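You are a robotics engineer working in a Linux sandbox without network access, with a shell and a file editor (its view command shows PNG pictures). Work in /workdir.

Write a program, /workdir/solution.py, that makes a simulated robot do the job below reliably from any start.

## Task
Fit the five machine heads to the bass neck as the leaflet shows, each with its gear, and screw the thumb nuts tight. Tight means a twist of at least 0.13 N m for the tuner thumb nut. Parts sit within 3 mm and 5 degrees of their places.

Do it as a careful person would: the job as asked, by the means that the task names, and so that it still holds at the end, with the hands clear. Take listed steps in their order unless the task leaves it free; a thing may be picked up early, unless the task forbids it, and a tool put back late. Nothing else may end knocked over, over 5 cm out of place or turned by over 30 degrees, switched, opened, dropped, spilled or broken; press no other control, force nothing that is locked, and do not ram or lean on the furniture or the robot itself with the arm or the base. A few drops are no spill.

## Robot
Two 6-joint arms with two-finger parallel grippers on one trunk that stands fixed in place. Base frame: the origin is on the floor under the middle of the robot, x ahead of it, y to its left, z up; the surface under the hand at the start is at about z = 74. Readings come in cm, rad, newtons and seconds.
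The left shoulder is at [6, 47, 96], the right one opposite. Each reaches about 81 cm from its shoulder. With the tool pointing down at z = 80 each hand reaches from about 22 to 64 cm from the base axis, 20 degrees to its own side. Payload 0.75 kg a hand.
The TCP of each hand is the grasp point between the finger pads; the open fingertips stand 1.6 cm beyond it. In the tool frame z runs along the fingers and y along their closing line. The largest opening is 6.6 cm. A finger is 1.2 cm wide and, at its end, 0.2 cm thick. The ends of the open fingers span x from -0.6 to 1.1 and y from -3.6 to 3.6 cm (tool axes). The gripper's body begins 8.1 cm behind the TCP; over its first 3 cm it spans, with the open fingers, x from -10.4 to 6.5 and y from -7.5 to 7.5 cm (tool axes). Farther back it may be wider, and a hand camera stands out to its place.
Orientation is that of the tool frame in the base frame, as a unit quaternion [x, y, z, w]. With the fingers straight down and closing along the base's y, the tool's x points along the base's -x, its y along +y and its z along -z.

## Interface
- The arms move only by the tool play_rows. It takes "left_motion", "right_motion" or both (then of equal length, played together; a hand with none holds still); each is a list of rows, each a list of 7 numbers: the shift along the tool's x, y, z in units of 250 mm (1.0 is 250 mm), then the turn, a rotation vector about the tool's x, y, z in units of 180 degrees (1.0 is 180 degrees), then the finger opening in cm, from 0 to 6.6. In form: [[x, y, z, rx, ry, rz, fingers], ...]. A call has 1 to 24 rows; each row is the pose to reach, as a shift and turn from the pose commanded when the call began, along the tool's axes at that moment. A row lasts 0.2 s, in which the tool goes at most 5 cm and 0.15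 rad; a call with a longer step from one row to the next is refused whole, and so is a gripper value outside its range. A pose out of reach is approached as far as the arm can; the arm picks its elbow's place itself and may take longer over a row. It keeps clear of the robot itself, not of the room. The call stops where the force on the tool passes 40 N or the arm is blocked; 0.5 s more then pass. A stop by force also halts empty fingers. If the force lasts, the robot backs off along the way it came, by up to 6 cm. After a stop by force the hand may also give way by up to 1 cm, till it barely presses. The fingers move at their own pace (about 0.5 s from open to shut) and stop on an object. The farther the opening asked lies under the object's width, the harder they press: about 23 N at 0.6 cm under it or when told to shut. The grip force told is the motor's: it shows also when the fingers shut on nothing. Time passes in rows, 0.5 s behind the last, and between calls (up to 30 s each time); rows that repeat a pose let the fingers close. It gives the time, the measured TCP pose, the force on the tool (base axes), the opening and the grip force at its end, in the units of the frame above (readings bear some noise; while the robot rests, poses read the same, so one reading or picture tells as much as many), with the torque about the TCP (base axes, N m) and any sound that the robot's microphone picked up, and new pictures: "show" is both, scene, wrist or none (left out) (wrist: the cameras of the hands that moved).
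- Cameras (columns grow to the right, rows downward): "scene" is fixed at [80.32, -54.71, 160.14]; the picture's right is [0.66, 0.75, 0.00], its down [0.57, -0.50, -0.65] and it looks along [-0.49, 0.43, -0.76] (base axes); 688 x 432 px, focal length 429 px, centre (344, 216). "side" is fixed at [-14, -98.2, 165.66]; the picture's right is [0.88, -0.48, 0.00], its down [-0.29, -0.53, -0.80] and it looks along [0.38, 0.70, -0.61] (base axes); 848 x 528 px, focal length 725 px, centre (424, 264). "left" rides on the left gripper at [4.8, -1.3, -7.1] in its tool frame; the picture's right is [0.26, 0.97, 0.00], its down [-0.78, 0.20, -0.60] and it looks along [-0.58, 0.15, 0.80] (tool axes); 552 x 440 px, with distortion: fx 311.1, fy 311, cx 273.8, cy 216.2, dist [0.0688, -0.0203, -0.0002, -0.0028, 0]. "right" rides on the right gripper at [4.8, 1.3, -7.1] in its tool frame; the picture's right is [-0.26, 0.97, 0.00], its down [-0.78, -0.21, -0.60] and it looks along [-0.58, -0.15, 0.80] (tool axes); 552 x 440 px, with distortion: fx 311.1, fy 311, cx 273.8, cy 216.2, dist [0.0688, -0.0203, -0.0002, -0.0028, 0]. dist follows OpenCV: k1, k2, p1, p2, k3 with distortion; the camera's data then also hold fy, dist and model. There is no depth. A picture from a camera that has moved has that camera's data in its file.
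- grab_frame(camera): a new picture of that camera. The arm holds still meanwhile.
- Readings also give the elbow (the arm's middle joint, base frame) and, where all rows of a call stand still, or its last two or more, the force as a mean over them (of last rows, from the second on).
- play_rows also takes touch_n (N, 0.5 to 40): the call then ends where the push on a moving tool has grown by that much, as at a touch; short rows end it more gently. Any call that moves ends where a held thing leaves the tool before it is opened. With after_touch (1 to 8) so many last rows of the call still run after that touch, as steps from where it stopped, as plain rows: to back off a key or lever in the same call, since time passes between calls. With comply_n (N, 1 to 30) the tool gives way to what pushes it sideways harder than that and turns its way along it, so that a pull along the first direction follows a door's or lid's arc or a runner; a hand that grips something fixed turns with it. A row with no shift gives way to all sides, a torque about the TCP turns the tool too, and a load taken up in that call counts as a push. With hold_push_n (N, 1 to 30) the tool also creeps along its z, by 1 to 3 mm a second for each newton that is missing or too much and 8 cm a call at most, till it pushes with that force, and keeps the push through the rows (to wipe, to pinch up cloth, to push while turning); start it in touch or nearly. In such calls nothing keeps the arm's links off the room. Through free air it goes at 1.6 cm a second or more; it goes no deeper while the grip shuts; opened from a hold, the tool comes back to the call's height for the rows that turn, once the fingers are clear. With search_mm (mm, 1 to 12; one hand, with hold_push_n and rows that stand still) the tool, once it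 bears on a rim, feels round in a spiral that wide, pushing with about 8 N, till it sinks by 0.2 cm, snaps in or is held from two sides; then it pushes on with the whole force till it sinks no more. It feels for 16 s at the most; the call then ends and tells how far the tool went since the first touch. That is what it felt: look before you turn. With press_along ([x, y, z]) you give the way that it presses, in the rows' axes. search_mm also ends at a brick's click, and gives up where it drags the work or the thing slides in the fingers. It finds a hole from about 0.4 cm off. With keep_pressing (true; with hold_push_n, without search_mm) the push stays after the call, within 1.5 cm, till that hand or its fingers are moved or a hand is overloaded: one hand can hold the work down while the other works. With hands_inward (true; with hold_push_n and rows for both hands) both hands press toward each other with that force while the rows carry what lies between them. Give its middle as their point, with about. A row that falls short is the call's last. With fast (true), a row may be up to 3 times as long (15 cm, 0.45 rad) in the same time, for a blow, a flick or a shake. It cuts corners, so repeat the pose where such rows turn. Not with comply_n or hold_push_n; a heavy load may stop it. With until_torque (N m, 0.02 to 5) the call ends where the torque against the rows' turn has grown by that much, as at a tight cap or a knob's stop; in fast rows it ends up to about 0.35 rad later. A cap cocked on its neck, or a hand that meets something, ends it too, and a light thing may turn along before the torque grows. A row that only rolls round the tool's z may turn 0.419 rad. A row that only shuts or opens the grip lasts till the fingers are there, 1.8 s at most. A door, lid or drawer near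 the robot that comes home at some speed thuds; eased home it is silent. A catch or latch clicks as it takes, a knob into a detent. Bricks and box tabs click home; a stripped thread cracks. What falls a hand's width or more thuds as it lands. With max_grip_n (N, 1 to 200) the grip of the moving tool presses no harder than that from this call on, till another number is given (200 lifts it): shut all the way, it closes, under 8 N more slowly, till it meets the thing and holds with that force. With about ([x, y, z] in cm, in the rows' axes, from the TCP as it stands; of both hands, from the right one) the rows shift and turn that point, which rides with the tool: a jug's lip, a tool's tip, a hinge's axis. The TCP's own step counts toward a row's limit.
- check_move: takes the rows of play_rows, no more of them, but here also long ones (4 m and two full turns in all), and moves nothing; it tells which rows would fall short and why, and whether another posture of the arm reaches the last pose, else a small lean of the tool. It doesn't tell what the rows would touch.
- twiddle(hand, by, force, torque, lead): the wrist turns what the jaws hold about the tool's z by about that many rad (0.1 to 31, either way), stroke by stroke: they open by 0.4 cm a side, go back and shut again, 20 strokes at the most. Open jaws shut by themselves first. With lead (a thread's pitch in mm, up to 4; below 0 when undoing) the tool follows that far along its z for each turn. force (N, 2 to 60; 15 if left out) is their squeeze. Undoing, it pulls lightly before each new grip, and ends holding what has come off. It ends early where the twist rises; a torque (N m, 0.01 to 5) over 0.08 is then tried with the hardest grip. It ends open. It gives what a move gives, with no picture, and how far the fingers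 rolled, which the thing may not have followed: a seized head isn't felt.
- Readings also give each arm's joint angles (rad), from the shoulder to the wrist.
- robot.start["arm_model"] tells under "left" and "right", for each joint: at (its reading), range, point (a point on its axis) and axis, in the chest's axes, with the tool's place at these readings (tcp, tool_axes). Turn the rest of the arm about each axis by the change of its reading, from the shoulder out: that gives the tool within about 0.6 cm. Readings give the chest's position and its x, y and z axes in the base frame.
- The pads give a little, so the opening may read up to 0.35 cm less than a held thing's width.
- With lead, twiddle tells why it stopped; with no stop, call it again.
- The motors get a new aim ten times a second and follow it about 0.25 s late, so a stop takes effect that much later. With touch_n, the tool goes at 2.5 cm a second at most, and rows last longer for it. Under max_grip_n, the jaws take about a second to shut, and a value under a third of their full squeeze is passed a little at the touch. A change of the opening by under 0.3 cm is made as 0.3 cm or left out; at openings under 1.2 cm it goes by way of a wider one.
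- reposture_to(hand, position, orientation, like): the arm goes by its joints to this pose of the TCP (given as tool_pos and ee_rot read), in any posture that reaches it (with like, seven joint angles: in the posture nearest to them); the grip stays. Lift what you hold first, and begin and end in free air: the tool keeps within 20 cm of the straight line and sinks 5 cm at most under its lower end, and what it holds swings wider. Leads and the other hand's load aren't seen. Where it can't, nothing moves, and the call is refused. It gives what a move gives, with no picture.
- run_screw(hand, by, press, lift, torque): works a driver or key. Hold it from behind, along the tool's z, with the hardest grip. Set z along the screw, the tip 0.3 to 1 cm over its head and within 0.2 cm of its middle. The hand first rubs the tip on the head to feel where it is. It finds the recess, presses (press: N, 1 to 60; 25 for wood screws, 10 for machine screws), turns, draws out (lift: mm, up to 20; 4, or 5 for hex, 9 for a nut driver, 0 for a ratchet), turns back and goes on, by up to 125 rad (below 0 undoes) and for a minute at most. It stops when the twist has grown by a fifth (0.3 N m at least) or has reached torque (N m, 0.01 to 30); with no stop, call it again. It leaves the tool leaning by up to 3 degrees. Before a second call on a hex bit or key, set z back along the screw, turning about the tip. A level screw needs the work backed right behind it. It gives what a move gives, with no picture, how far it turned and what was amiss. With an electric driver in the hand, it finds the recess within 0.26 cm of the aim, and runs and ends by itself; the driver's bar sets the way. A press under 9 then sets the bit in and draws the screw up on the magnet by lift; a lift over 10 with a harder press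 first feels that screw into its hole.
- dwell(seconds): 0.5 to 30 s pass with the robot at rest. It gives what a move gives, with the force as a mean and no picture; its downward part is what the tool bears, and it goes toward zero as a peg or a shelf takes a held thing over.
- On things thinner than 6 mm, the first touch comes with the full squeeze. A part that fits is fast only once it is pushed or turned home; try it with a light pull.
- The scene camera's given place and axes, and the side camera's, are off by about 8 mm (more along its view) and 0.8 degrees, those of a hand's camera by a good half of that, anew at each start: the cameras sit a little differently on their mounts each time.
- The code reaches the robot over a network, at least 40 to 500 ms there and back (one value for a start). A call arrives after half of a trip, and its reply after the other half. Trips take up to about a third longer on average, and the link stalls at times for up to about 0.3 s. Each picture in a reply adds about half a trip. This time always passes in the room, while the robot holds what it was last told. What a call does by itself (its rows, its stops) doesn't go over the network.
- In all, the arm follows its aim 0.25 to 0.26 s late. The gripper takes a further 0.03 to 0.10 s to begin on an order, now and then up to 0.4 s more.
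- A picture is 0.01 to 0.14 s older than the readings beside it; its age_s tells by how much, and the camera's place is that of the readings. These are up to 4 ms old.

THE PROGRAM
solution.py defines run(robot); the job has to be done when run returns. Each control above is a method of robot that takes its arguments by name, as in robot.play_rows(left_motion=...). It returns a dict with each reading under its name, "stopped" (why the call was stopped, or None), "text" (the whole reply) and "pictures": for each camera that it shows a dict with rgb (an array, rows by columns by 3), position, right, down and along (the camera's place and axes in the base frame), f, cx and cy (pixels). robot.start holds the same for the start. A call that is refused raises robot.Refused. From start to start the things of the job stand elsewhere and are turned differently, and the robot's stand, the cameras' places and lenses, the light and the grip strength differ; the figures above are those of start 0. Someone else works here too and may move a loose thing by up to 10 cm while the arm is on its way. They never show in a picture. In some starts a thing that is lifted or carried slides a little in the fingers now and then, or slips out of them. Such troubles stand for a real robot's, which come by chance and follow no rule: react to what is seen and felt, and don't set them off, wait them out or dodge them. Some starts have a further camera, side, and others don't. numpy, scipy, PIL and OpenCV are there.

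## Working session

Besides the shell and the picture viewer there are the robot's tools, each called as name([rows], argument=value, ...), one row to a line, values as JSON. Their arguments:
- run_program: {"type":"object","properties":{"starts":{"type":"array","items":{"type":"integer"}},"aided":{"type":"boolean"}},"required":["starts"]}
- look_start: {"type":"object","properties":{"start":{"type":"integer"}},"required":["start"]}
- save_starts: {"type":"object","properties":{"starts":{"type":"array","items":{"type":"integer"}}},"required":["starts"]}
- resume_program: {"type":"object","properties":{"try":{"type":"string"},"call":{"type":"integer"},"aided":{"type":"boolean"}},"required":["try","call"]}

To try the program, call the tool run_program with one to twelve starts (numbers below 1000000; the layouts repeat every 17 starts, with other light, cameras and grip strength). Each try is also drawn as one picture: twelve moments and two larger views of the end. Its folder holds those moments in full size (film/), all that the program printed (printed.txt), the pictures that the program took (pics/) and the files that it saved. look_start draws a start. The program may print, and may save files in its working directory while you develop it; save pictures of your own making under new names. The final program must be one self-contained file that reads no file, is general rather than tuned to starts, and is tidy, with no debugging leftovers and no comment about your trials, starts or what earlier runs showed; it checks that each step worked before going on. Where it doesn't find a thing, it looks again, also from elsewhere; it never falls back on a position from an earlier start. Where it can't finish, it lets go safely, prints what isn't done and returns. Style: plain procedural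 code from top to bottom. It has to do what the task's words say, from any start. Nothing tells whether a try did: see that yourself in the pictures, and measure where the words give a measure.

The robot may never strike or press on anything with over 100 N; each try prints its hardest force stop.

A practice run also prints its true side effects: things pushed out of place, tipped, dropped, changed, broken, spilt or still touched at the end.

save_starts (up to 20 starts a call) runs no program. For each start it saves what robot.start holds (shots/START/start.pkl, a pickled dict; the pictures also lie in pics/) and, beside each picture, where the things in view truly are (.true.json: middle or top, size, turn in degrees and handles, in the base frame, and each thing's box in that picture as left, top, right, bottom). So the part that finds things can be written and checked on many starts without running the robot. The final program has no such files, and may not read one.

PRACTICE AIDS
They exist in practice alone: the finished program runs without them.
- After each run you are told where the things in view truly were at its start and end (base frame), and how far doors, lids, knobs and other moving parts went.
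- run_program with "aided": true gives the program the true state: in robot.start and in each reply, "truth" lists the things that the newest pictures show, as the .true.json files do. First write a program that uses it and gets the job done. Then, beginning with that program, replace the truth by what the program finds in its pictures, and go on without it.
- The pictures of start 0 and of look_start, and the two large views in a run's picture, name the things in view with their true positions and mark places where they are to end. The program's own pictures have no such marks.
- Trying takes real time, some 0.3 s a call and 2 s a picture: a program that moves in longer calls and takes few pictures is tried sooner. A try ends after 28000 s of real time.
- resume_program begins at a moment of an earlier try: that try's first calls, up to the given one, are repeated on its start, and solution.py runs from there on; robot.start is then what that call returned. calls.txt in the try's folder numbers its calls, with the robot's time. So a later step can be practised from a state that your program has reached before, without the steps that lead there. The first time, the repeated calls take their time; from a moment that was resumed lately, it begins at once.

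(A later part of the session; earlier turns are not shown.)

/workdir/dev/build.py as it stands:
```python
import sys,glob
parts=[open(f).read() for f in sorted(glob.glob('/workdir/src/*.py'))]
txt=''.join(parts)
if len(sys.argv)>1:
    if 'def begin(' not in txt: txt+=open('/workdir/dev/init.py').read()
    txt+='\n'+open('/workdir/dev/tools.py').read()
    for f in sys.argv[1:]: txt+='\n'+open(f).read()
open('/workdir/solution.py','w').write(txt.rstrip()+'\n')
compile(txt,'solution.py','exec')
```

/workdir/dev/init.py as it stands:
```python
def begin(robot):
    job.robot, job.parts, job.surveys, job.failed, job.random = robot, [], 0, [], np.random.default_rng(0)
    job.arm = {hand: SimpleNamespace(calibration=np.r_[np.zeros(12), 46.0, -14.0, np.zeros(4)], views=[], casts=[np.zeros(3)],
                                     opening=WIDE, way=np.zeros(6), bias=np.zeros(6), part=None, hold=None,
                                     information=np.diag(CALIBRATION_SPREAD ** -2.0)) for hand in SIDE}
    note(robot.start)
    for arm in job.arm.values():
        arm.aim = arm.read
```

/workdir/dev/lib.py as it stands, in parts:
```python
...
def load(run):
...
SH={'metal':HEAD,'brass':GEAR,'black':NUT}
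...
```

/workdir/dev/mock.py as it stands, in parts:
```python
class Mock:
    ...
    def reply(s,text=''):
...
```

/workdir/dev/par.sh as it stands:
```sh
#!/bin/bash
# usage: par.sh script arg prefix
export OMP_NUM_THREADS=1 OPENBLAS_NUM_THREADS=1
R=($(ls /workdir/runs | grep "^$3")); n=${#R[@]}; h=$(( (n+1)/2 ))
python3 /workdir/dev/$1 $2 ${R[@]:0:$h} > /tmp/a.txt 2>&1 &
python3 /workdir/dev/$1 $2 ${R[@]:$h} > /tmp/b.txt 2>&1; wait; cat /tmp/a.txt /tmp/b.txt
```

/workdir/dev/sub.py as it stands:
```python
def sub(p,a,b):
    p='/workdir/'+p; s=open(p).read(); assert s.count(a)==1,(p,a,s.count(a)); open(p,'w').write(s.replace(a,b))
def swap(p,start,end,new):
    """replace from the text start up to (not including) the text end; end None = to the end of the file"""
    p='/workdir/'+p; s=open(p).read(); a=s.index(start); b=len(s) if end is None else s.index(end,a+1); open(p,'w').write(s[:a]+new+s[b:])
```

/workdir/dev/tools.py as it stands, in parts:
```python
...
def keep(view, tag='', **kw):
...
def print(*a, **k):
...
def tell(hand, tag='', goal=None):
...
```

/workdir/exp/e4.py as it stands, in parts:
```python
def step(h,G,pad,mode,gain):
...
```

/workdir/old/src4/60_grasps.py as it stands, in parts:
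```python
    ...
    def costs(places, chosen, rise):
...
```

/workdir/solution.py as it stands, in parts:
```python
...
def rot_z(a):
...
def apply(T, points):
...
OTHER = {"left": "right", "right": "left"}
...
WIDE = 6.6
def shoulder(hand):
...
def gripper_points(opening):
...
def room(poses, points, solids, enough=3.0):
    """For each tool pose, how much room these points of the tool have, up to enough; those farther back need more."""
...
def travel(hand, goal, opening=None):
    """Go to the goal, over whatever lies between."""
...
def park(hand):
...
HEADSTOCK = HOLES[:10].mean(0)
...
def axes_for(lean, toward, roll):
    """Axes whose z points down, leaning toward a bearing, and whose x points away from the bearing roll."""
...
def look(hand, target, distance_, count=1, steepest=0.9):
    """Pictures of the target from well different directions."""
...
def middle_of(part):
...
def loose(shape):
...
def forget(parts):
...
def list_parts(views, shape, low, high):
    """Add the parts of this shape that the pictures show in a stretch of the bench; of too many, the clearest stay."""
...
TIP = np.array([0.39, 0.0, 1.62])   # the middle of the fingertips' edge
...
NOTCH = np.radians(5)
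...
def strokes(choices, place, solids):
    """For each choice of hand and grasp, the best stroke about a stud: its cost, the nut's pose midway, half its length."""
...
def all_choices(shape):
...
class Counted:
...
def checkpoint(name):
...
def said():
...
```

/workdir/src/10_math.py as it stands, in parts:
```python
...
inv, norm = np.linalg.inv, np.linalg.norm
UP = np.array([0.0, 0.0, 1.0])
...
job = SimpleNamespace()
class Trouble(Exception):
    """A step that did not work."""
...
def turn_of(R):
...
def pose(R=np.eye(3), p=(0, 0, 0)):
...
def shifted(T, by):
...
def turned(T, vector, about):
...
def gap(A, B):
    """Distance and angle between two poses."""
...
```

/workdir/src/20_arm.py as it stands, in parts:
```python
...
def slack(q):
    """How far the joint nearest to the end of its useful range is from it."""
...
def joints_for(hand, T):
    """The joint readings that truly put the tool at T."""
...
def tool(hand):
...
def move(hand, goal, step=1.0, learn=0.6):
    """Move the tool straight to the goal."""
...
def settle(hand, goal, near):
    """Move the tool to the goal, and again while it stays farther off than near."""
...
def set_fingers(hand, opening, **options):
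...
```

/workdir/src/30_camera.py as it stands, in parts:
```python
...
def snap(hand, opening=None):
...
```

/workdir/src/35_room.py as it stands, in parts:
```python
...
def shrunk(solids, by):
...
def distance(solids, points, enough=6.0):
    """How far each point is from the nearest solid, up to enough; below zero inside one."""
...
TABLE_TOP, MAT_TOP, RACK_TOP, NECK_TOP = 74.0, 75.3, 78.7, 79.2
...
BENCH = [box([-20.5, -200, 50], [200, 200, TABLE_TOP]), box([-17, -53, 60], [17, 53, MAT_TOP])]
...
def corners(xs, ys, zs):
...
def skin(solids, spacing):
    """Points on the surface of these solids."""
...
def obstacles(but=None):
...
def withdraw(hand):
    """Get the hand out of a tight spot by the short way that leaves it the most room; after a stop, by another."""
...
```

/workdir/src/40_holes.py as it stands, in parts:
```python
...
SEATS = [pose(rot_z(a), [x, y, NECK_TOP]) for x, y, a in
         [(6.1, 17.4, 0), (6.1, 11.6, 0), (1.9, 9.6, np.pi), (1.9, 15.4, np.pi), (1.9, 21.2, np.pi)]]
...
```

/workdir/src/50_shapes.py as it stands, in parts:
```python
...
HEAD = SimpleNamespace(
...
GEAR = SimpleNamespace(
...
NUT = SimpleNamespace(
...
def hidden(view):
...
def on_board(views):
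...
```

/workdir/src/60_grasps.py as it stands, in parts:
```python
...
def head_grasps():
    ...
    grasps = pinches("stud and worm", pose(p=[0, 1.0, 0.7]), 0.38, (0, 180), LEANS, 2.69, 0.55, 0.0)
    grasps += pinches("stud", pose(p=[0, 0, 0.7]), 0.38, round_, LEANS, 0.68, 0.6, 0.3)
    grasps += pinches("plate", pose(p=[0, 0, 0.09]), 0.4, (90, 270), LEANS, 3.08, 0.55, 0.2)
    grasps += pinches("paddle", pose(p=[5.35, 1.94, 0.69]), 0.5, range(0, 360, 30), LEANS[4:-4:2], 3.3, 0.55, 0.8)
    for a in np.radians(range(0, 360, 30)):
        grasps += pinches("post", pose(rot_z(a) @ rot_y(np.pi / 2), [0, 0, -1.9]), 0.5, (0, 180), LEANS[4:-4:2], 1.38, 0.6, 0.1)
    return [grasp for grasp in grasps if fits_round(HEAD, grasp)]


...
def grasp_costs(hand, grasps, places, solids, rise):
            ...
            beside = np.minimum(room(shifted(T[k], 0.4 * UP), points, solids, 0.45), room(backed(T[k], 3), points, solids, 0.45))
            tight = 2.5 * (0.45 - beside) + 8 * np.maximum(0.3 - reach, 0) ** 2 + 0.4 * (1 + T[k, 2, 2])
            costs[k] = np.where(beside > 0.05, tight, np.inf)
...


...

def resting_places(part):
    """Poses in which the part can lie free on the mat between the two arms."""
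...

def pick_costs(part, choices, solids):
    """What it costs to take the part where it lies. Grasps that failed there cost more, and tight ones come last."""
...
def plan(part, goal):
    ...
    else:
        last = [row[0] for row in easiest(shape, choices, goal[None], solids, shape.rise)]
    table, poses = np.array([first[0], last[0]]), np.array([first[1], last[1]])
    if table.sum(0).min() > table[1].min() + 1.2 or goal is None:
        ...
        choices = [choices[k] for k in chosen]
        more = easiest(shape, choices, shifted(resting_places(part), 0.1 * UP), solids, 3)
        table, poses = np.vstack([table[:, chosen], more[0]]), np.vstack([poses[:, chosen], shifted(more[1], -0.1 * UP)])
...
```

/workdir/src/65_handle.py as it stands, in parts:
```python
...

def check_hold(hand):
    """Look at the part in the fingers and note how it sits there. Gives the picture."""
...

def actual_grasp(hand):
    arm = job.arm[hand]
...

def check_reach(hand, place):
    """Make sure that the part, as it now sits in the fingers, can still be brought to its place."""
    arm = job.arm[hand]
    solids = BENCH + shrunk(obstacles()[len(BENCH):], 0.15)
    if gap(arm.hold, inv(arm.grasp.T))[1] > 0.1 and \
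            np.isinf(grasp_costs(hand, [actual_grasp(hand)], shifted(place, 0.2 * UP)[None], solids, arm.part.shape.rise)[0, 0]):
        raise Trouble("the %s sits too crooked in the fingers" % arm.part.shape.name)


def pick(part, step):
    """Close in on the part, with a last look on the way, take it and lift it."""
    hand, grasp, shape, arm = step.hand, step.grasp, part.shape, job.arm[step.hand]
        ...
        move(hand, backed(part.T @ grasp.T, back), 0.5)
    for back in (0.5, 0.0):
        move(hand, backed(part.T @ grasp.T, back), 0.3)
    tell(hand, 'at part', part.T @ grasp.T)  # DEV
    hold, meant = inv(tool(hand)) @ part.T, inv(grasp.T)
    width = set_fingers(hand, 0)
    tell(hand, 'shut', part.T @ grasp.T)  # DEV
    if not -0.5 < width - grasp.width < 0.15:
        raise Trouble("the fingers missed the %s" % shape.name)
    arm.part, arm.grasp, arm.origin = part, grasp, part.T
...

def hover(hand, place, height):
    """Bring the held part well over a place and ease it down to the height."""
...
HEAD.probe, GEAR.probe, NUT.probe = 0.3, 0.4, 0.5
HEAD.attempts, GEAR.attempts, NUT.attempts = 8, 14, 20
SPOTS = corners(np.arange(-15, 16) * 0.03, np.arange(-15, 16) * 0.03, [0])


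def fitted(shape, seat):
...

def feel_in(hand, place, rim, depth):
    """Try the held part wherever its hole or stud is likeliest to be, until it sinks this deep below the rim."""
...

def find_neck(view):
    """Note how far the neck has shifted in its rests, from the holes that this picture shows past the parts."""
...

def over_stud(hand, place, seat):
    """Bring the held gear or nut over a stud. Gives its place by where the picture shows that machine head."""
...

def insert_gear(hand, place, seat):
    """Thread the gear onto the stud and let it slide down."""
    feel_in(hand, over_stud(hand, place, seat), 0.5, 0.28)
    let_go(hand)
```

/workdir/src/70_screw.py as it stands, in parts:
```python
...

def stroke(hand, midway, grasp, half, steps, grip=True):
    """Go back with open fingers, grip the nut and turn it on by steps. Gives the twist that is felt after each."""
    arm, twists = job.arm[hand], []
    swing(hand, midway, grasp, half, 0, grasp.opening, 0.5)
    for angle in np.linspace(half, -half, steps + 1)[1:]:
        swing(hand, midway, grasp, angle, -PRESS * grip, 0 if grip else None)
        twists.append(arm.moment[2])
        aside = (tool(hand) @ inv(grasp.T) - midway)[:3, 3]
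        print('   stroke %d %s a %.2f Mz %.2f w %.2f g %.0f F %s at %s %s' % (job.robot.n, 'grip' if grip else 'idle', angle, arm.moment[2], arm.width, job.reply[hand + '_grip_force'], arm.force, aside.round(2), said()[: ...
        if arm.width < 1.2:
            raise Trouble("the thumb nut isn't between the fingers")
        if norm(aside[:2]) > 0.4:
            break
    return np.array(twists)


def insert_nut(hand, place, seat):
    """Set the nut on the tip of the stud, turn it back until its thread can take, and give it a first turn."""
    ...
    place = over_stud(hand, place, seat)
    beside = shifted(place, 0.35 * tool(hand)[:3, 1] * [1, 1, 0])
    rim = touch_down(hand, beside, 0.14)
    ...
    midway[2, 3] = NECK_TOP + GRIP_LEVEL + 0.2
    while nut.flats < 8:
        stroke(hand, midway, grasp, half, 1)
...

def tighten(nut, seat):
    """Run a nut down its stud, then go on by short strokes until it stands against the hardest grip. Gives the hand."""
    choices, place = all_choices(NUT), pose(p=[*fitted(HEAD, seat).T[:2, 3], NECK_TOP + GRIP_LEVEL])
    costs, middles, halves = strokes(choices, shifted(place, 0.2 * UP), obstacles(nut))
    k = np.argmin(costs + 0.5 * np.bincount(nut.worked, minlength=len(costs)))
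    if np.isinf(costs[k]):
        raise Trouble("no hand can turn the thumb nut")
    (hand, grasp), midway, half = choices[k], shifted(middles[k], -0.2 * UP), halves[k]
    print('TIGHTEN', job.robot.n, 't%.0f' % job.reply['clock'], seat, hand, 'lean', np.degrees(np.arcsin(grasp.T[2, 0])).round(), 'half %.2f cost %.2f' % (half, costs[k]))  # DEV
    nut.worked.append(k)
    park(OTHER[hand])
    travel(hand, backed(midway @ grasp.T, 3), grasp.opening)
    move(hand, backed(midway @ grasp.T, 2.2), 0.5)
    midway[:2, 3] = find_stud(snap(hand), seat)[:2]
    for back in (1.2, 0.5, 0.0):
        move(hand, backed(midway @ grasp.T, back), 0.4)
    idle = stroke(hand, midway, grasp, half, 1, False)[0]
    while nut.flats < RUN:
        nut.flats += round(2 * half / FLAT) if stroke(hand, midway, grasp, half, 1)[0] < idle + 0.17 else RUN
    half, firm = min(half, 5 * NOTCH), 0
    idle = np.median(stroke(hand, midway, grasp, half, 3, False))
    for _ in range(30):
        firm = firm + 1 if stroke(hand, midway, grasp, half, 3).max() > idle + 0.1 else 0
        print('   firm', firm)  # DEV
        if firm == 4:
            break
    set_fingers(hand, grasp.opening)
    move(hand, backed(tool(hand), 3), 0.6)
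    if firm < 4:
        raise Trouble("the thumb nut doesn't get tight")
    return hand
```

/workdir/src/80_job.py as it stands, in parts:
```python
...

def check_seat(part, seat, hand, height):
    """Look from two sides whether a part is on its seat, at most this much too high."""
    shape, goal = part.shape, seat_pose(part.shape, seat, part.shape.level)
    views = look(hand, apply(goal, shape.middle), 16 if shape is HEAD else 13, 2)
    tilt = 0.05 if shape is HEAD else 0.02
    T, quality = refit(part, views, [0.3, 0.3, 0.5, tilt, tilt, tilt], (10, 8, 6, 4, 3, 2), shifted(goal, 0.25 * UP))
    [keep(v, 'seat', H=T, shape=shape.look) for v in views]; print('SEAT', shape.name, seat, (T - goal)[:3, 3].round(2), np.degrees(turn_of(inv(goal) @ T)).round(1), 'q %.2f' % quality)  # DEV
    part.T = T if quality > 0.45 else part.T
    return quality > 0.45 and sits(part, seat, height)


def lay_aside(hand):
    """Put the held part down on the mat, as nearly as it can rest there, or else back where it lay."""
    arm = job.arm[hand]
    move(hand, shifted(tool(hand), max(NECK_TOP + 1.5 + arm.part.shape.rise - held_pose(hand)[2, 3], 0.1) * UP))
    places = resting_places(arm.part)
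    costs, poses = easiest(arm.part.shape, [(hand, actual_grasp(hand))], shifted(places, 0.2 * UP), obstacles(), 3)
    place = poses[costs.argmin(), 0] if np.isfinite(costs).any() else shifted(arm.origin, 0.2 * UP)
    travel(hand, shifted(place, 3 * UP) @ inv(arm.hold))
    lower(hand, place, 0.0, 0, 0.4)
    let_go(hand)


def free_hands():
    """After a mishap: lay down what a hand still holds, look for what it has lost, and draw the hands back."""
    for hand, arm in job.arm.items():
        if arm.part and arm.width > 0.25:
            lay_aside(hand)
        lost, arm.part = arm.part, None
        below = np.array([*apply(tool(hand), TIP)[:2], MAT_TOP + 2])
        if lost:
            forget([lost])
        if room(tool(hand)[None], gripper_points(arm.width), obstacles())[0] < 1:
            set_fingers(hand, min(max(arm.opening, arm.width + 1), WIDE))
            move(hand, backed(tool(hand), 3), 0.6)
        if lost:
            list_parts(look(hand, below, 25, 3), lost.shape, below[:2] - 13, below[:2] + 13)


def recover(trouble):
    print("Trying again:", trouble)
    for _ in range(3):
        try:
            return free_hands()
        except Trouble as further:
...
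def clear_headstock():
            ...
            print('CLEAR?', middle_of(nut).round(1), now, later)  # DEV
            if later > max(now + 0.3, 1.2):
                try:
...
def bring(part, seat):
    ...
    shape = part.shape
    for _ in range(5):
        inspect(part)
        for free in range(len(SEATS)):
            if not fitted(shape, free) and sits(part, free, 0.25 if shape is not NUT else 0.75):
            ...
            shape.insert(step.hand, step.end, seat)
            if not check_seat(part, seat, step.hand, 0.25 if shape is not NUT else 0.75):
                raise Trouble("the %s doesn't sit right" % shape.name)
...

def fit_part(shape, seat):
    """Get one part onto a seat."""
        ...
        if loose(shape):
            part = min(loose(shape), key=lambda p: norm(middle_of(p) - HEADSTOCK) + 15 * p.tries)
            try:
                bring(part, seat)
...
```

```bash
cd /workdir && cat > dev/t_seat.py <<'E'
exec(open('/workdir/dev/lib.py').read())
for run in sys.argv[2:]:
    st=int(run.split('start')[1])
    d=pickle.load(open('/workdir/runs/%s/log.pkl'%run,'rb')); job.arm=d['arm']; G={}
    for e in d['log']:
        if e['tag']=='seat' and e['shape'] in sys.argv[1].split(','): G.setdefault(e['n'],[]).append(e)
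    for n,es in G.items():
        sh=SH[es[0]['shape']]; V=[e['view'] for e in es]; H=es[0]['H']
        for v in V: v.rgb=cv2.imdecode(v.rgb,1)
        job.parts=[SimpleNamespace(shape=SH[a],T=T,seat=s) for a,T,s in es[0]['parts']]
        me=min((p for p in job.parts if p.shape is sh),key=lambda p:norm(p.T[:3,3]-H[:3,3]))
        seat=min(range(5),key=lambda k:norm(SEATS[k][:2,3]-H[:2,3])); job.neck=np.zeros(3)
        goal=seat_pose(sh,seat,sh.level); tilt=0.05 if sh is HEAD else 0.02
        T,q=refit(me,V,[0.3,0.3,0.5,tilt,tilt,tilt],(10,8,6,4,3,2),shifted(goal,0.25*UP))
        G0=pose(p=[*(T if sh is HEAD else goal)[:2,3],NECK_TOP+0.17])
        fr=[likeness(v,'matt brass')[silhouette(v,M@G0,GEAR)>hidden(v)].mean() for v,M in on_board(V)]
        print(st,n,sh.look,seat,(T-goal)[:3,3].round(2),'q %.2f'%q,'matt',np.round(fr,2),flush=True)
E
dev/par.sh t_seat.py metal,brass,black 042_ | awk '{printf "%s   ", $0; if (NR%2==0) print ""}' | cut -c1-200
```

```text
0 107 metal 0 [0.12 0.03 0.02] q 0.87 matt [0. 0.]   0 172 metal 1 [ 0.13  0.03 -0.01] q 0.88 matt [0. 0.]   
0 219 metal 2 [ 0.05 -0.07  0.03] q 0.88 matt [0. 0.]   0 257 metal 3 [ 0.06 -0.1   0.06] q 0.80 matt [0. 0.]   
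1 137 metal 0 [ 0.04 -0.01  0.07] q 0.86 matt [0. 0.]   1 172 metal 1 [ 0.09 -0.08  0.06] q 0.84 matt [0. 0.]   
10 146 metal 0 [ 0.09 -0.04 -0.02] q 0.87 matt [0. 0.]   10 180 metal 1 [ 0.08 -0.01  0.05] q 0.86 matt [0. 0.]   
10 216 metal 2 [-0.02  0.04  0.1 ] q 0.86 matt [0. 0.]   10 255 metal 3 [-0.07  0.09  0.07] q 0.88 matt [0. 0.]   
10 293 metal 4 [0.01 0.   0.07] q 0.88 matt [0. 0.]   10 328 brass 0 [-0.11  0.11  0.29] q 0.65 matt [0.72 0.  ]   
10 382 brass 0 [0.07 0.11 0.59] q 0.80 matt [0.82 0.82]   10 414 brass 0 [-0.07  0.05  0.72] q 0.65 matt [0.78 0.77]   
10 588 brass 0 [0.03 0.16 0.68] q 0.79 matt [0.81 0.81]   14 136 metal 0 [ 0.17  0.04 -0.01] q 0.88 matt [0.   0.02]   
14 174 metal 1 [0.09 0.   0.11] q 0.91 matt [0. 0.]   14 302 metal 2 [-0.05  0.07  0.1 ] q 0.87 matt [0. 0.]   
14 348 metal 3 [-0.01  0.03  0.11] q 0.90 matt [0. 0.]   14 393 metal 4 [0.02 0.08 0.1 ] q 0.93 matt [0. 0.]   
14 426 brass 0 [-0.04 -0.01  0.1 ] q 0.81 matt [0.69 0.78]   14 456 brass 1 [-0.02 -0.02  0.07] q 0.80 matt [0.79 0.76]   
14 489 brass 2 [ 0.12 -0.02  0.1 ] q 0.83 matt [0.78 0.74]   14 522 brass 3 [ 0.17 -0.14  0.15] q 0.72 matt [0.64 0.66]   
14 565 brass 4 [ 0.15 -0.    0.  ] q 0.74 matt [0.7  0.75]   14 639 black 0 [-0.03 -0.1   0.4 ] q 0.73 matt [0.44 0.23]   
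14 730 black 0 [-0.13  0.15  0.19] q 0.59 matt [0.4  0.19]   14 780 black 1 [ 0.05 -0.02  0.43] q 0.85 matt [0.2 0.6]   
14 870 black 1 [-0.08 -0.05 -0.03] q 0.87 matt [0.56 0.43]   14 916 black 2 [ 0.18 -0.08  0.38] q 0.81 matt [0.52 0.34]   
14 1005 black 2 [ 0.16 -0.09  0.01] q 0.80 matt [0.5  0.36]   14 1144 black 3 [0.11 0.05 0.41] q 0.76 matt [0.23 0.41]   
14 1234 black 3 [ 0.17  0.02 -0.04] q 0.79 matt [0.41 0.2 ]   14 1340 black 4 [ 0.13 -0.05  0.35] q 0.71 matt [0.34 0.17]   
14 1428 black 4 [ 0.17 -0.03 -0.03] q 0.74 matt [0.42 0.11]   15 203 metal 0 [0.23 0.03 0.08] q 0.90 matt [0. 0.]   
15 271 metal 1 [0.19 0.11 0.08] q 0.90 matt [0. 0.]   15 308 metal 2 [0.05 0.18 0.03] q 0.89 matt [0. 0.]   
15 344 metal 3 [0.06 0.15 0.07] q 0.91 matt [0. 0.]   15 403 metal 4 [0.06 0.14 0.04] q 0.92 matt [0. 0.]   
15 435 brass 0 [-0.09  0.05  0.05] q 0.79 matt [0.76 0.78]   15 468 brass 1 [-0.1  -0.05  0.06] q 0.71 matt [0.68 0.73]   
15 500 brass 2 [0.09 0.01 0.08] q 0.61 matt [0.11 0.17]   15 531 brass 3 [ 0.13 -0.06  0.26] q 0.75 matt [0.76 0.55]   
15 563 brass 4 [ 0.16 -0.06  0.13] q 0.63 matt [0.09 0.58]   15 610 black 0 [-0.07  0.11  0.44] q 0.80 matt [0.16 0.5 ]   
15 700 black 0 [-0.14  0.11  0.06] q 0.79 matt [0.14 0.46]   15 747 black 1 [-0.03  0.09  0.41] q 0.87 matt [0.55 0.55]   
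15 837 black 1 [-0.08  0.09  0.03] q 0.91 matt [0.53 0.5 ]   15 884 black 2 [0.15 0.07 0.4 ] q 0.75 matt [0.27 0.34]   
15 977 black 2 [ 0.13  0.03 -0.02] q 0.74 matt [0.14 0.39]   15 1031 black 3 [0.15 0.04 0.41] q 0.81 matt [0.47 0.33]   
15 1120 black 3 [ 0.17  0.08 -0.04] q 0.82 matt [0.48 0.3 ]   15 1253 black 4 [0.16 0.08 0.41] q 0.76 matt [0.31 0.48]   
15 1341 black 4 [ 0.2   0.12 -0.01] q 0.82 matt [0.36 0.39]   2 131 metal 0 [0.04 0.01 0.1 ] q 0.89 matt [0. 0.]   
2 205 metal 1 [-0.03  0.    0.06] q 0.89 matt [0. 0.]   2 256 metal 2 [ 0.12 -0.11  0.07] q 0.84 matt [0. 0.]   
2 303 metal 3 [-0.01 -0.08  0.14] q 0.90 matt [0. 0.]   2 341 metal 4 [ 0.05 -0.11  0.02] q 0.86 matt [0. 0.]   
2 375 brass 0 [ 0.01 -0.02 -0.01] q 0.60 matt [0.02 0.76]   2 409 brass 1 [ 0.01 -0.09  0.13] q 0.78 matt [0.78 0.77]   
2 440 brass 2 [-0.12  0.    0.07] q 0.76 matt [0.74 0.77]   2 470 brass 3 [ 0.02 -0.07  0.09] q 0.65 matt [0.75 0.06]   
2 503 brass 4 [-0.09  0.04  0.09] q 0.81 matt [0.77 0.74]   2 549 black 0 [-0.05 -0.06  0.41] q 0.83 matt [0.25 0.49]   
2 639 black 0 [-0.2  -0.12  0.01] q 0.77 matt [0.13 0.45]   2 686 black 1 [-0.03 -0.06  0.42] q 0.77 matt [0.25 0.53]   
2 780 black 1 [ 0.01 -0.12  0.02] q 0.85 matt [0.52 0.46]   3 210 metal 0 [0.04 0.05 0.03] q 0.90 matt [0. 0.]   
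3 270 metal 1 [0.05 0.04 0.03] q 0.91 matt [0. 0.]   5 108 metal 0 [ 0.09 -0.03  0.08] q 0.91 matt [0. 0.]   
5 146 metal 1 [ 0.03 -0.03 -0.  ] q 0.90 matt [0. 0.]   5 183 metal 2 [-0.03  0.01  0.03] q 0.88 matt [0. 0.]   
5 224 metal 3 [-0.03 -0.    0.04] q 0.91 matt [0. 0.]   5 283 metal 4 [ 0.03 -0.05  0.01] q 0.90 matt [0. 0.]   
5 317 brass 0 [-0.08 -0.02  0.07] q 0.81 matt [0.78 0.76]   5 348 brass 1 [-0.04  0.04  0.07] q 0.70 matt [0.71 0.48]   
5 379 brass 2 [ 0.08 -0.04  0.04] q 0.64 matt [0.03 0.74]   5 411 brass 3 [ 0.07 -0.04  0.08] q 0.78 matt [0.77 0.69]   
5 443 brass 4 [ 0.07 -0.21  0.8 ] q 0.84 matt [0.83 0.58]   5 476 brass 4 [0.03 0.01 0.09] q 0.70 matt [0.77 0.15]   
5 554 black 0 [-0.02 -0.08  0.4 ] q 0.81 matt [0.36 0.51]   5 640 black 0 [-0.06 -0.11  0.05] q 0.73 matt [0.29 0.14]   
5 696 black 1 [ 0.02 -0.09  0.45] q 0.74 matt [0.56 0.4 ]   5 790 black 1 [ 0.06 -0.05  0.02] q 0.83 matt [0.49 0.42]   
5 837 black 2 [ 0.22 -0.02  0.43] q 0.73 matt [0.32 0.49]   5 929 black 2 [0.25 0.02 0.01] q 0.73 matt [0.26 0.34]   
5 986 black 3 [0.25 0.02 0.43] q 0.83 matt [0.22 0.46]   5 1081 black 3 [ 0.17  0.08 -0.  ] q 0.80 matt [0.13 0.46]   
5 1130 black 4 [0.17 0.14 0.43] q 0.75 matt [0.15 0.34]   5 1217 black 4 [0.08 0.22 0.02] q 0.73 matt [0.13 0.38]   
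6 174 metal 0 [0.2  0.05 0.01] q 0.89 matt [0. 0.]   6 232 metal 1 [0.2  0.04 0.08] q 0.89 matt [0. 0.]   
6 387 metal 2 [-0.02  0.02  0.05] q 0.88 matt [0. 0.]   6 452 metal 3 [0.09 0.02 0.07] q 0.89 matt [0. 0.]   
6 583 metal 4 [ 0.13 -0.03  0.09] q 0.89 matt [0. 0.]   6 623 brass 0 [ 0.02 -0.04  0.21] q 0.60 matt [0.79 0.16]   
6 660 brass 1 [-0.05 -0.07  0.11] q 0.64 matt [0.74 0.03]   6 716 brass 1 [ 0.11 -0.07  0.54] q 0.65 matt [0.85 0.17]   
8 106 metal 0 [ 0.11 -0.12  0.02] q 0.88 matt [0. 0.]   8 190 metal 1 [0.01 0.01 0.09] q 0.91 matt [0. 0.]   
8 276 metal 2 [-0.11  0.07 -0.05] q 0.87 matt [0. 0.]   8 348 metal 3 [-0.04  0.05  0.08] q 0.89 matt [0. 0.]   
8 387 metal 4 [-0.13  0.09  0.06] q 0.87 matt [0. 0.]   8 419 brass 0 [-0.02  0.01  0.02] q 0.80 matt [0.78 0.79]   
8 452 brass 1 [-0.06 -0.01  0.04] q 0.81 matt [0.78 0.77]   8 484 brass 2 [ 0.05 -0.04  0.02] q 0.71 matt [0.46 0.55]   
8 515 brass 3 [ 0.04 -0.01  0.06] q 0.82 matt [0.8  0.77]   8 549 brass 4 [ 0.14 -0.04  0.06] q 0.65 matt [0.44 0.11]   
8 645 black 0 [-0.04  0.34  0.61] q 0.73 matt [0.51 0.21]   8 758 black 0 [-0.17  0.17 -0.05] q 0.78 matt [0.38 0.17]   
8 794 black 0 [-0.13  0.1  -0.02] q 0.83 matt [0.49 0.38]   8 844 black 1 [0.04 0.03 0.37] q 0.73 matt [0.58 0.4 ]   
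8 934 black 1 [ 0.05  0.04 -0.03] q 0.84 matt [0.52 0.38]   8 979 black 2 [0.29 0.02 0.37] q 0.73 matt [0.32 0.33]   
8 1068 black 2 [ 0.27 -0.01 -0.01] q 0.74 matt [0.25 0.33]   8 1126 black 3 [0.23 0.03 0.34] q 0.80 matt [0.53 0.29]   
8 1219 black 3 [ 0.21 -0.   -0.03] q 0.80 matt [0.5  0.35]   9 205 metal 0 [0.15 0.03 0.07] q 0.84 matt [0. 0.]   
9 303 metal 1 [0.03 0.03 0.06] q 0.86 matt [0. 0.]   9 348 metal 2 [-0.09  0.05  0.06] q 0.87 matt [0. 0.]   
9 383 metal 3 [-0.06  0.06  0.09] q 0.89 matt [0. 0.]   9 423 metal 4 [-0.05  0.08  0.05] q 0.88 matt [0. 0.]   
9 471 brass 0 [-0.19  0.14 -0.06] q 0.69 matt [0.3  0.72]   9 509 brass 1 [-0.08  0.03  0.08] q 0.80 matt [0.74 0.76]   
9 540 brass 2 [0.05 0.02 0.04] q 0.73 matt [0.76 0.67]   9 579 brass 3 [ 0.02 -0.03  0.02] q 0.77 matt [0.68 0.79]   
9 614 brass 4 [-0.02 -0.13  0.16] q 0.59 matt [0.71 0.01]   9 685 black 0 [-0.16  0.23  0.68] q 0.75 matt [0.33 0.15]   
9 780 black 0 [-0.18  0.07  0.01] q 0.85 matt [0.35 0.42]   9 825 black 1 [-0.19  0.12  0.57] q 0.62 matt [0.52 0.38]   
9 914 black 1 [-0.08  0.06  0.03] q 0.81 matt [0.45 0.36]   9 970 black 2 [ 0.15 -0.    0.38] q 0.75 matt [0.37 0.33]   
9 1059 black 2 [0.15 0.06 0.02] q 0.78 matt [0.36 0.3 ]   9 1106 black 3 [0.1  0.04 0.42] q 0.80 matt [0.4  0.34]   
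9 1196 black 3 [0.14 0.05 0.05] q 0.85 matt [0.4  0.36]   9 1425 black 4 [ 0.13 -0.01  0.41] q 0.73 matt [0.44 0.26]   
9 1515 black 4 [0.1  0.03 0.03] q 0.79 matt [0.35 0.3 ]   
```

```bash
cd /workdir && python3 - <<'E'
exec(open('/workdir/dev/sub.py').read())
G='src/60_grasps.py'
sub(G,'''round_, LEANS, 0.68, 0.6, 0.3)''','''round_, LEANS, 0.68, 0.6, 0.9)''')
sub(G,'''(90, 270), LEANS, 3.08, 0.55, 0.2)''','''(90, 270), LEANS, 3.08, 0.55, 0.1)''')
sub(G,'''(0, 180), LEANS[4:-4:2], 1.38, 0.6, 0.1)''','''(0, 180), LEANS[4:-4:2], 1.38, 0.6, 0.6)''')
sub(G,'''8 * np.maximum(0.3 - reach, 0) ** 2''','''12 * np.maximum(0.3 - reach, 0) ** 2''')
swap(G,'def resting_places(','def pick_costs(','''def resting_places(part, rests):
    """Poses, turned as these rests are, in which the part lies free on the mat between the two arms."""
    shape, solids, places = part.shape, obstacles(part)[len(BENCH):], []
    spots = corners((-12, -9), range(4, 29, 6), [0]) if shape is HEAD else corners((-13.5, -10.5), range(-8, 23, 6), [0])
    for spot in spots:
        for R in rests:
            low = (np.vstack(shape.pieces) @ R[2]).min()
            places.append(pose(R, (spot - R @ shape.middle) * [1, 1, 0] + (MAT_TOP - low) * UP))
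    places = np.array(places)
    points = skin(shape.solids, 1.0) @ np.swapaxes(places[:, :3, :3], 1, 2) + places[:, None, :3, 3]
    places = places[(distance(solids, points).min(1) > (1.2 if shape is HEAD else 2.5)) & (points[..., 0].min(1) > -16.5)]
    return job.random.permutation(places)[:60 if shape is HEAD else 16]


''')
sub(G,'''shifted(resting_places(part), 0.1 * UP)''','''shifted(resting_places(part, shape.rests), 0.1 * UP)''')
sub(G,'''        last = [row[0] for row in easiest(shape, choices, goal[None], solids, shape.rise)]
''','''        costs, ends = easiest(shape, choices, np.array([goal, shifted(goal, 0.4 * UP)]), solids, shape.rise)
        higher = np.isinf(costs[0]) & [grasp.name == "plate" for _, grasp in choices]
        last = np.where(higher, costs[1], costs[0]), np.where(higher[:, None, None], ends[1], ends[0])
''')

H='src/65_handle.py'
swap(H,'def check_hold(','def actual_grasp(','''def grips(hand, grasp):
    """Whether the fingers stand as wide as this grasp needs."""
    return -min(0.5, grasp.width / 4) < job.arm[hand].width - grasp.width < 0.15


def check_hold(hand):
    """Look at the part in the fingers and note how it sits there. Gives the picture."""
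    arm, view = job.arm[hand], snap(hand)
    shape, sights = arm.part.shape, in_hand([view])
    fits = [fit(shape, sights, arm.hold, shape.slide, (4, 3, 2), PINCH)]
    for swings in (np.linspace(-1, 1, 9), np.linspace(1.25, 2 * np.pi - 1.25, 16)):
        if shape is HEAD and max(share for _, share in fits) < 0.7:
            swung = [turned(arm.hold, [0, a, 0], PINCH[:3, 3]) for a in swings]
            fits += [fit(shape, sights, T, shape.slide, (10, 8, 6, 4, 3, 2), PINCH) for T in swung]
    hold, share = max(fits, key=lambda found: found[1] * cover(sights, shape, found[0])[0])
    n = len(outline(view, sights[0][1] @ hold, shape)[0])
    if n > (50 if shape is HEAD else 100) and share > 0.5:
        arm.hold = hold
    arm.part.T = held_pose(hand)
    keep(view, 'hold', held=arm.hold, shape=shape.look, first=arm.first); print('   hold n %d share %.2f like %.2f w %.2f' % (n, share, cover(sights, shape, arm.hold)[0], arm.width), (inv(arm.first) @ hold)[:3, 3].round(2), np.degrees(turn_of(inv(arm.first) @ hold)).round(1))  # DEV
    if not grips(hand, arm.grasp) or shape is HEAD and share <= 0.5:
        raise Trouble("the %s has slipped in the fingers" % shape.name)
    return view


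''')
swap(H,'def check_reach(','def pick(','''def check_reach(hand, place):
    """Make sure that the part, as it now sits in the fingers, can still be brought to its place."""
    arm, grasp = job.arm[hand], actual_grasp(hand)
    solids = BENCH + shrunk(obstacles()[len(BENCH):], 0.15)
    crooked = gap(grasp.T, arm.grasp.T)[1] > 0.1
    if slack(joints_for(hand, np.array([place, shifted(place, arm.part.shape.rise * UP)]) @ grasp.T)).min() < -0.03 or \\
            crooked and np.isinf(grasp_costs(hand, [grasp], shifted(place, 0.2 * UP)[None], solids, 1)[0, 0]):
        raise Trouble("the %s sits too crooked in the fingers" % arm.part.shape.name)


''')
sub(H,'''    for back in (0.5, 0.0):
        move(hand, backed(part.T @ grasp.T, back), 0.3)
''','''    move(hand, backed(part.T @ grasp.T, 0.5), 0.3)
    settle(hand, part.T @ grasp.T, 0.15)
''')
sub(H,'''    width = set_fingers(hand, 0)
''','''    set_fingers(hand, 0)
''')
sub(H,'''    if not -0.5 < width - grasp.width < 0.15:
''','''    if not grips(hand, grasp):
''')
sub(H,'''def hover(hand''','''def lift(hand, place, height):
    """Raise the held part straight up until it is about this high over a place."""
    for extra in (0, 0.3, 0.6):
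        short = height - (held_pose(hand) - place)[2, 3]
        if short > 0.25:
            move(hand, shifted(tool(hand), (short + extra) * UP), 0.3, 0)
            tell(hand, 'lift %.2f got %s' % (height, (held_pose(hand) - place)[:3, 3].round(2)))  # DEV


def hover(hand''')
sub(H,'''HEAD.attempts, GEAR.attempts, NUT.attempts = 8, 14, 20''','''HEAD.attempts, GEAR.attempts, NUT.attempts = 12, 14, 14''')
swap(H,'def feel_in(','def find_neck(','''def hangs_on(hand, seat, height):
    """Whether the held nut has taken its thread, so that the machine head has come up with it from this height."""
    head, view = fitted(HEAD, seat), snap(hand)
    risen = shifted(head.T, (held_pose(hand)[2, 3] - height) * UP)
    down, up = (refit(head, [view], STUD_SPREAD, start=T)[1] for T in (head.T, risen))
    keep(view, 'hangs', H=risen); print('   hangs? down %.2f up %.2f by %.2f' % (down, up, (risen - head.T)[2, 3]))  # DEV
    return up > max(down + 0.1, 0.45)


def feel_in(hand, place, seat, rim, depth):
    """Try the held part wherever its hole or stud is likeliest to be, until it sinks this deep below the rim."""
    shape, chance = job.arm[hand].part.shape, np.exp(-0.5 * (norm(SPOTS, axis=1) / 0.16) ** 2)
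    for attempt in range(shape.attempts):
        there = shifted(place, SPOTS[ndimage.gaussian_filter(chance.reshape(31, 31), 3).argmax()])
        if attempt and shape is HEAD:
            check_hold(hand)
            check_reach(hand, shifted(place, 0.4 * UP))
        if touch_down(hand, there, rim) < rim - depth or not comes_off(hand, seat):
            print('IN', shape.name, 'after', attempt, (held_pose(hand) - place)[:3, 3].round(2))  # DEV
            return there
        chance *= 1 - 0.9 * np.exp(-0.5 * (norm(SPOTS - (job.touched - place)[:3, 3] * [1, 1, 0], axis=1) / 0.08) ** 2)
    raise Trouble("the %s doesn't go in" % shape.name)


''')
E
grep -n "def insert_head" -A45 src/65_handle.py | head -5
```

```text
203:def insert_head(hand, place, seat):
204-    """Put the post through its hole and the pin into the small one."""
205-    carry(hand, place, HEAD.rise)
206-    lower(hand, place, 3.8)
207-    find_neck(check_hold(hand))
```

```bash
cd /workdir && python3 - <<'E'
exec(open('/workdir/dev/sub.py').read())
H='src/65_handle.py'
swap(H,'def hangs_on(','def find_neck(','''def comes_off(hand, seat):
    """Lift the held part off what it stands on. A nut that has taken its thread brings the head along and goes back."""
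    part, low = job.arm[hand].part, held_pose(hand)
    lift(hand, low, 0.85)
    if part.shape is not NUT:
        return True
    head, view, part.T = fitted(HEAD, seat), snap(hand), held_pose(hand)
    risen = shifted(head.T, (part.T - low)[2, 3] * UP)
    down, up = (refit(head, [view], STUD_SPREAD, start=T)[1] for T in (head.T, risen))
    keep(view, 'hangs', H=risen); print('   hangs? down %.2f up %.2f by %.2f' % (down, up, (risen - head.T)[2, 3]))  # DEV
    if up < max(down + 0.1, 0.45):
        return True
    lower(hand, low, 0.3)
    lower(hand, low, -0.15, 0)
    return False


def feel_in(hand, place, seat, rim, depth):
    """Try the held part wherever its hole or stud is likeliest to be, until it sinks this deep below the rim."""
    shape, chance = job.arm[hand].part.shape, np.exp(-0.5 * (norm(SPOTS, axis=1) / 0.16) ** 2)
    for attempt in range(shape.attempts):
        there = shifted(place, SPOTS[ndimage.gaussian_filter(chance.reshape(31, 31), 3).argmax()])
        if attempt and shape is HEAD:
            check_hold(hand)
            check_reach(hand, shifted(place, 0.4 * UP))
        height = touch_down(hand, there, rim)
        tried = (held_pose(hand) - place)[:3, 3] * [1, 1, 0]
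        if height < rim - depth or not comes_off(hand, seat):
            print('IN', shape.name, 'after', attempt, (held_pose(hand) - place)[:3, 3].round(2))  # DEV
            return there
        chance *= 1 - 0.9 * np.exp(-0.5 * (norm(SPOTS - tried, axis=1) / 0.08) ** 2)
    raise Trouble("the %s doesn't go in" % shape.name)


''')
sub(H,'''SPOTS = corners(np.arange(-15, 16) * 0.03, np.arange(-15, 16) * 0.03, [0])
''','''SPOTS = corners(np.arange(-15, 16) * 0.03, np.arange(-15, 16) * 0.03, [0])
STUD_SPREAD = [0.12, 0.12, 0.04, 0.002, 0.002, 0.02]   # how far a fitted head may seem to be from where it was seen
''')
swap(H,'def insert_head(','def over_stud(','''def insert_head(hand, place, seat):
    """Put the post through its hole and the pin into the small one; lower the head as far as the fingers can go."""
    release = place[2, 3] - NECK_TOP
    carry(hand, place, HEAD.rise + 0.2 - release)
    lower(hand, place, 3.8 - release)
    find_neck(check_hold(hand))
    place = feel_in(hand, shifted(SEATS[seat], job.neck), seat, 3.1, 0.33)
    for height in (1.7, 0.9):
        lower(hand, place, height, 0.3)
    for yaw in (0, 0.05, -0.05, 0.1, -0.1):
        if lower(hand, place @ pose(rot_z(yaw)), 0.7 * release - 0.2 - 3 * abs(yaw), 0, 0.15) < 0.7 * release + 0.22:
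            break
    let_go(hand)


def find_stud(view, seat):
    """The foot of a machine head's stud, as this picture has it."""
    head = fitted(HEAD, seat)
    T, quality = refit(head, [view], STUD_SPREAD)
    keep(view, 'stud', H=T); print('   stud q %.2f' % quality, (T - head.T)[:3, 3].round(2))  # DEV
    return (T if quality > 0.45 else head.T)[:3, 3]


''')
swap(H,'def insert_gear(',None,'''def insert_gear(hand, place, seat):
    """Thread the gear onto the stud and let it slide down. If the fingers feel it still up on the shoulder, do it again."""
    arm = job.arm[hand]
    for _ in range(4):
        there = feel_in(hand, over_stud(hand, place, seat), seat, 0.5, 0.28)
        set_fingers(hand, arm.grasp.opening)
        settle(hand, shifted(there, 0.08 * UP) @ arm.grasp.T, 0.15)
        set_fingers(hand, arm.grasp.width - 0.8)
        tell(hand, 'feel gear', there @ arm.grasp.T)  # DEV
        if not grips(hand, arm.grasp):
            return let_go(hand)
        set_fingers(hand, 0)
        arm.hold = inv(tool(hand)) @ shifted(there, -0.18 * UP)
        lift(hand, place, GEAR.rise)
    raise Trouble("the gear doesn't slide down the stud")


''')
S='src/70_screw.py'
swap(S,'def stroke(','def insert_nut(','''def stroke(hand, midway, grasp, half, steps, grip=True):
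    """Go back with open fingers, grip the nut and turn it on by steps. Gives the twist and the opening after each."""
    arm, felt = job.arm[hand], []
    swing(hand, midway, grasp, half, 0, grasp.opening, 0.5)
    for angle in np.linspace(half, -half, steps + 1)[1:]:
        swing(hand, midway, grasp, angle, -PRESS * grip, 0 if grip else None)
        felt.append((arm.moment[2], arm.width))
        aside = (tool(hand) @ inv(grasp.T) - midway)[:3, 3]
        print('   stroke %d %s a %.2f Mz %.2f w %.2f g %.0f F %s at %s %s' % (job.robot.n, 'grip' if grip else 'idle', angle, arm.moment[2], arm.width, job.reply[hand + '_grip_force'], arm.force, aside.round(2), said()[:200] if 'heard' in said() or 'crack' in said() else ''))  # DEV
        if arm.width < 1.2:
            raise Trouble("the thumb nut isn't between the fingers")
        if norm(aside[:2]) > 0.4:
            break
    return np.array(felt).T


''')
swap(S,'    beside = shifted(place, 0.35','    while nut.flats < 8','''    beside = shifted(place, 0.55 * tool(hand)[:3, 1] * [1, 1, 0])
    rim = touch_down(hand, beside, 0.14)
    if comes_off(hand, seat):
        feel_in(hand, place, seat, rim, 0.085)
    midway, as_held = pose(place[:3, :3], held_pose(hand)[:3, 3]), actual_grasp(hand)
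    nut.T, nut.flats, arm.part = held_pose(hand), round(2 * half / FLAT), None
    swing(hand, midway, as_held, half, -PRESS)
    swing(hand, midway, as_held, -half, -PRESS - 0.05)
    tell(hand, 'first turn, half %.2f rim %.2f' % (half, rim))  # DEV
    midway[2, 3] = NECK_TOP + GRIP_LEVEL + 0.2
''')
swap(S,'def tighten(',None,'''def tighten(nut, seat):
    """Run a nut down its stud, then go on by short strokes until the hardest grip slips over its corners. Gives the hand."""
    choices, place = all_choices(NUT), pose(p=[*fitted(HEAD, seat).T[:2, 3], NECK_TOP + GRIP_LEVEL])
    costs, middles, halves = strokes(choices, shifted(place, 0.2 * UP), obstacles(nut))
    k = np.argmin(costs + [0.5 * nut.worked.count(k) for k in range(len(costs))])
    if np.isinf(costs[k]):
        raise Trouble("no hand can turn the thumb nut")
    (hand, grasp), midway, half = choices[k], shifted(middles[k], -0.2 * UP), halves[k]
    print('TIGHTEN', job.robot.n, 't%.0f' % job.reply['clock'], seat, hand, 'lean', np.degrees(np.arcsin(grasp.T[2, 0])).round(), 'half %.2f cost %.2f' % (half, costs[k]))  # DEV
    nut.worked.append(k)
    park(OTHER[hand])
    travel(hand, backed(midway @ grasp.T, 3), grasp.opening)
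    move(hand, backed(midway @ grasp.T, 2.2), 0.5)
    midway[:2, 3] = find_stud(snap(hand), seat)[:2]
    for back in (1.2, 0.5, 0.0):
        move(hand, backed(midway @ grasp.T, back), 0.4)
    idle = stroke(hand, midway, grasp, half, 1, False)[0, 0]
    while nut.flats < RUN:
        nut.flats += round(2 * half / FLAT) if stroke(hand, midway, grasp, half, 1)[0, 0] < idle + 0.17 else RUN
    half, firm = min(half, 5 * NOTCH), 0
    idle = np.median(stroke(hand, midway, grasp, half, 3, False)[0])
    for _ in range(40):
        twists, widths = stroke(hand, midway, grasp, half, 3)
        firm = firm + 1 if twists.max() > idle + 0.1 and (np.ptp(widths) > 0.04 or len(widths) < 3) else max(firm - 1, 0)
        print('   firm', firm)  # DEV
        if firm == 3:
            break
    set_fingers(hand, grasp.opening)
    move(hand, backed(tool(hand), 3), 0.6)
    if firm < 3:
        raise Trouble("the thumb nut doesn't get tight")
    return hand
''')
J='src/80_job.py'
swap(J,'def check_seat(','def recover(','''def check_seat(part, seat, hand, height):
    """Look from two sides, or more if that leaves a doubt, whether a part is on its seat, at most this much too high."""
    shape, goal, views = part.shape, seat_pose(part.shape, seat, part.shape.level), []
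    tilt = 0.05 if shape is HEAD else 0.02
    for distance_ in (13, 16, 19):
        views += look(hand, apply(goal, shape.middle), distance_ + 3 * (shape is HEAD), 2)
        T, quality = refit(part, views, [0.3, 0.3, 0.5, tilt, tilt, tilt], (10, 8, 6, 4, 3, 2), shifted(goal, 0.25 * UP))
        [keep(v, 'seat', H=T, shape=shape.look) for v in views[-2:]]; print('SEAT', shape.name, seat, (T - goal)[:3, 3].round(2), np.degrees(turn_of(inv(goal) @ T)).round(1), 'q %.2f' % quality)  # DEV
        if quality > 0.45 and (shape is not GEAR or shows_brass(views, goal)):
            part.T = T
            if sits(part, seat, height):
                return True
    return False


def shows_brass(views, T):
    """Whether any picture shows brass without glare where a gear would be at this pose."""
    pixels = [likeness(view, "matt brass")[silhouette(view, M @ T, GEAR) > hidden(view)] for view, M in on_board(views)]
    return any(like.sum() > 0.12 * len(like) for like in pixels)


def lay_aside(hand):
    """Put the held part down on the mat: as it can rest there if the hand can manage that, or else as it hangs."""
    arm, part = job.arm[hand], job.arm[hand].part
    try:
        lift(hand, pose(p=NECK_TOP * UP), part.shape.release + part.shape.rise)
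    except Trouble:
        withdraw(hand)
    bearing = np.arctan2(*(arm.read[:3, 3] - shoulder(hand))[1::-1])
    hanging = [axes_for(lean, bearing, bearing + roll) @ arm.hold[:3, :3] for lean in (0.1, 0.45) for roll in (-1, 0, 1)]
    for rests, height in [(part.shape.rests, 0.2), (hanging, 0.2), (hanging, 1.5)]:
        places = shifted(resting_places(part, rests), height * UP)
        costs, poses = easiest(part.shape, [(hand, actual_grasp(hand))], places, obstacles(), 3)
        if np.isfinite(costs).any():
            break
    else:
        raise Trouble("there is no place to lay the %s down" % part.shape.name)
    travel(hand, shifted(poses[costs.argmin(), 0], 3 * UP) @ inv(arm.hold))
    try:
        lower(hand, poses[costs.argmin(), 0], 0.0, 0, 0.4)
    finally:
        let_go(hand)


def free_hands():
    """After a mishap: lay down what a hand still holds, look for what it has lost, and draw the hands back."""
    for hand, arm in job.arm.items():
        if arm.part and set_fingers(hand, 0) > 0.25:
            lay_aside(hand)
        lost, arm.part = arm.part, None
        below = np.array([*apply(tool(hand), TIP)[:2], MAT_TOP + 2])
        forget([lost])
        if room(tool(hand)[None], gripper_points(arm.width), obstacles())[0] < 1:
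            set_fingers(hand, min(max(arm.opening, arm.width + 1), WIDE))
            withdraw(hand)
        if lost:
            list_parts(look(hand, below, 25, 3), lost.shape, below[:2] - 13, below[:2] + 13)


''')
sub(J,'''    for _ in range(3):
        try:
            return free_hands()''','''    for _ in range(5):
        try:
            return free_hands()''')
sub(J,'''            if later > max(now + 0.3, 1.2):''','''            if later >= max(now + 0.3, 1.2):''')
sub(J,'''            if not check_seat(part, seat, step.hand, 0.25 if shape is not NUT else 0.75):''','''            if not check_seat(part, seat, step.hand, 0.25 if shape is HEAD else 0.75):''')
sub(J,'''            part = min(loose(shape), key=lambda p: norm(middle_of(p) - HEADSTOCK) + 15 * p.tries)
''','''            part = min(loose(shape), key=lambda p: urgency(p, seat))
''')
sub(J,'''def fit_part(shape, seat):''','''def urgency(part, seat):
    """Near parts come first and those that gave trouble last, but one that is in the way on the seat before all."""
    return -1 if norm(middle_of(part) - SEATS[seat][:3, 3]) < 3 else norm(middle_of(part) - HEADSTOCK) + 15 * part.tries


def fit_part(shape, seat):''')
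E
sed -n 1,60p src/80_job.py >/dev/null; cat > exp/heads.py <<'E'
def _heads(robot):
    begin(robot)
    get_ready()
    checkpoint('over')
    clear_headstock()
    for seat in range(5):
        if not fitted(HEAD, seat): fit_part(HEAD, seat)
    checkpoint('metal')
    for seat in range(5):
        if not fitted(GEAR, seat): fit_part(GEAR, seat)
    checkpoint('brass')
@guarded
def run(robot):
    _heads(Counted(robot))
    print('END', job.robot.n, job.reply['clock'], 'cpu', _time.process_time())
E
python3 dev/build.py exp/heads.py && python3 -m pyflakes solution.py 2>/dev/null | head; cat dev/mock.py | head -40
```

```text
class Mock:
    """kinematics only"""
    class Refused(Exception): pass
    def __init__(s,q):
        s.T={h:forward(h,q[h]) for h in SIDE}; s.w={h:6.6 for h in SIDE}; s.n=0; s.rows=0; s.start=s.reply(); s.trace=[]
    def reply(s,text=''):
        r=dict(stopped=None,text=text,clock=s.rows*0.2+s.n*0.7)
        for h in SIDE:
            r[h+'_tool_pos']=s.T[h][:3,3]; r[h+'_ee_rot']=Rotation.from_matrix(s.T[h][:3,:3]).as_quat(); r[h+'_width']=s.w[h]
            r[h+'_joint angles']=np.insert(inverse(h,s.T[h]),2,0); r[h+'_contact_force']=np.zeros(3); r[h+'_moment']=np.zeros(3); r[h+'_grip_force']=0
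        return r
    def play_rows(s,**kw):
        s.n+=1
        for h in SIDE:
            if h+'_motion' in kw:
                T0=last=s.T[h]; assert 1<=len(kw[h+'_motion'])<=24
                for r in kw[h+'_motion']:
                    T=T0@pose(turn(np.array(r[3:6])*np.pi),np.array(r[:3])*25); g=gap(last,T); assert g[0]<=5 and g[1]<=0.15,g
                    last=T; s.rows+=1; s.trace.append((h,T))
                s.T[h]=T; s.w[h]=r[6]
        return s.reply()
def mock_from(arms):
    job.arm=arms; m=Mock({h:arms[h].q for h in SIDE}); job.robot=m; note(m.start)
    for a in arms.values(): a.aim=a.read
    return m
```

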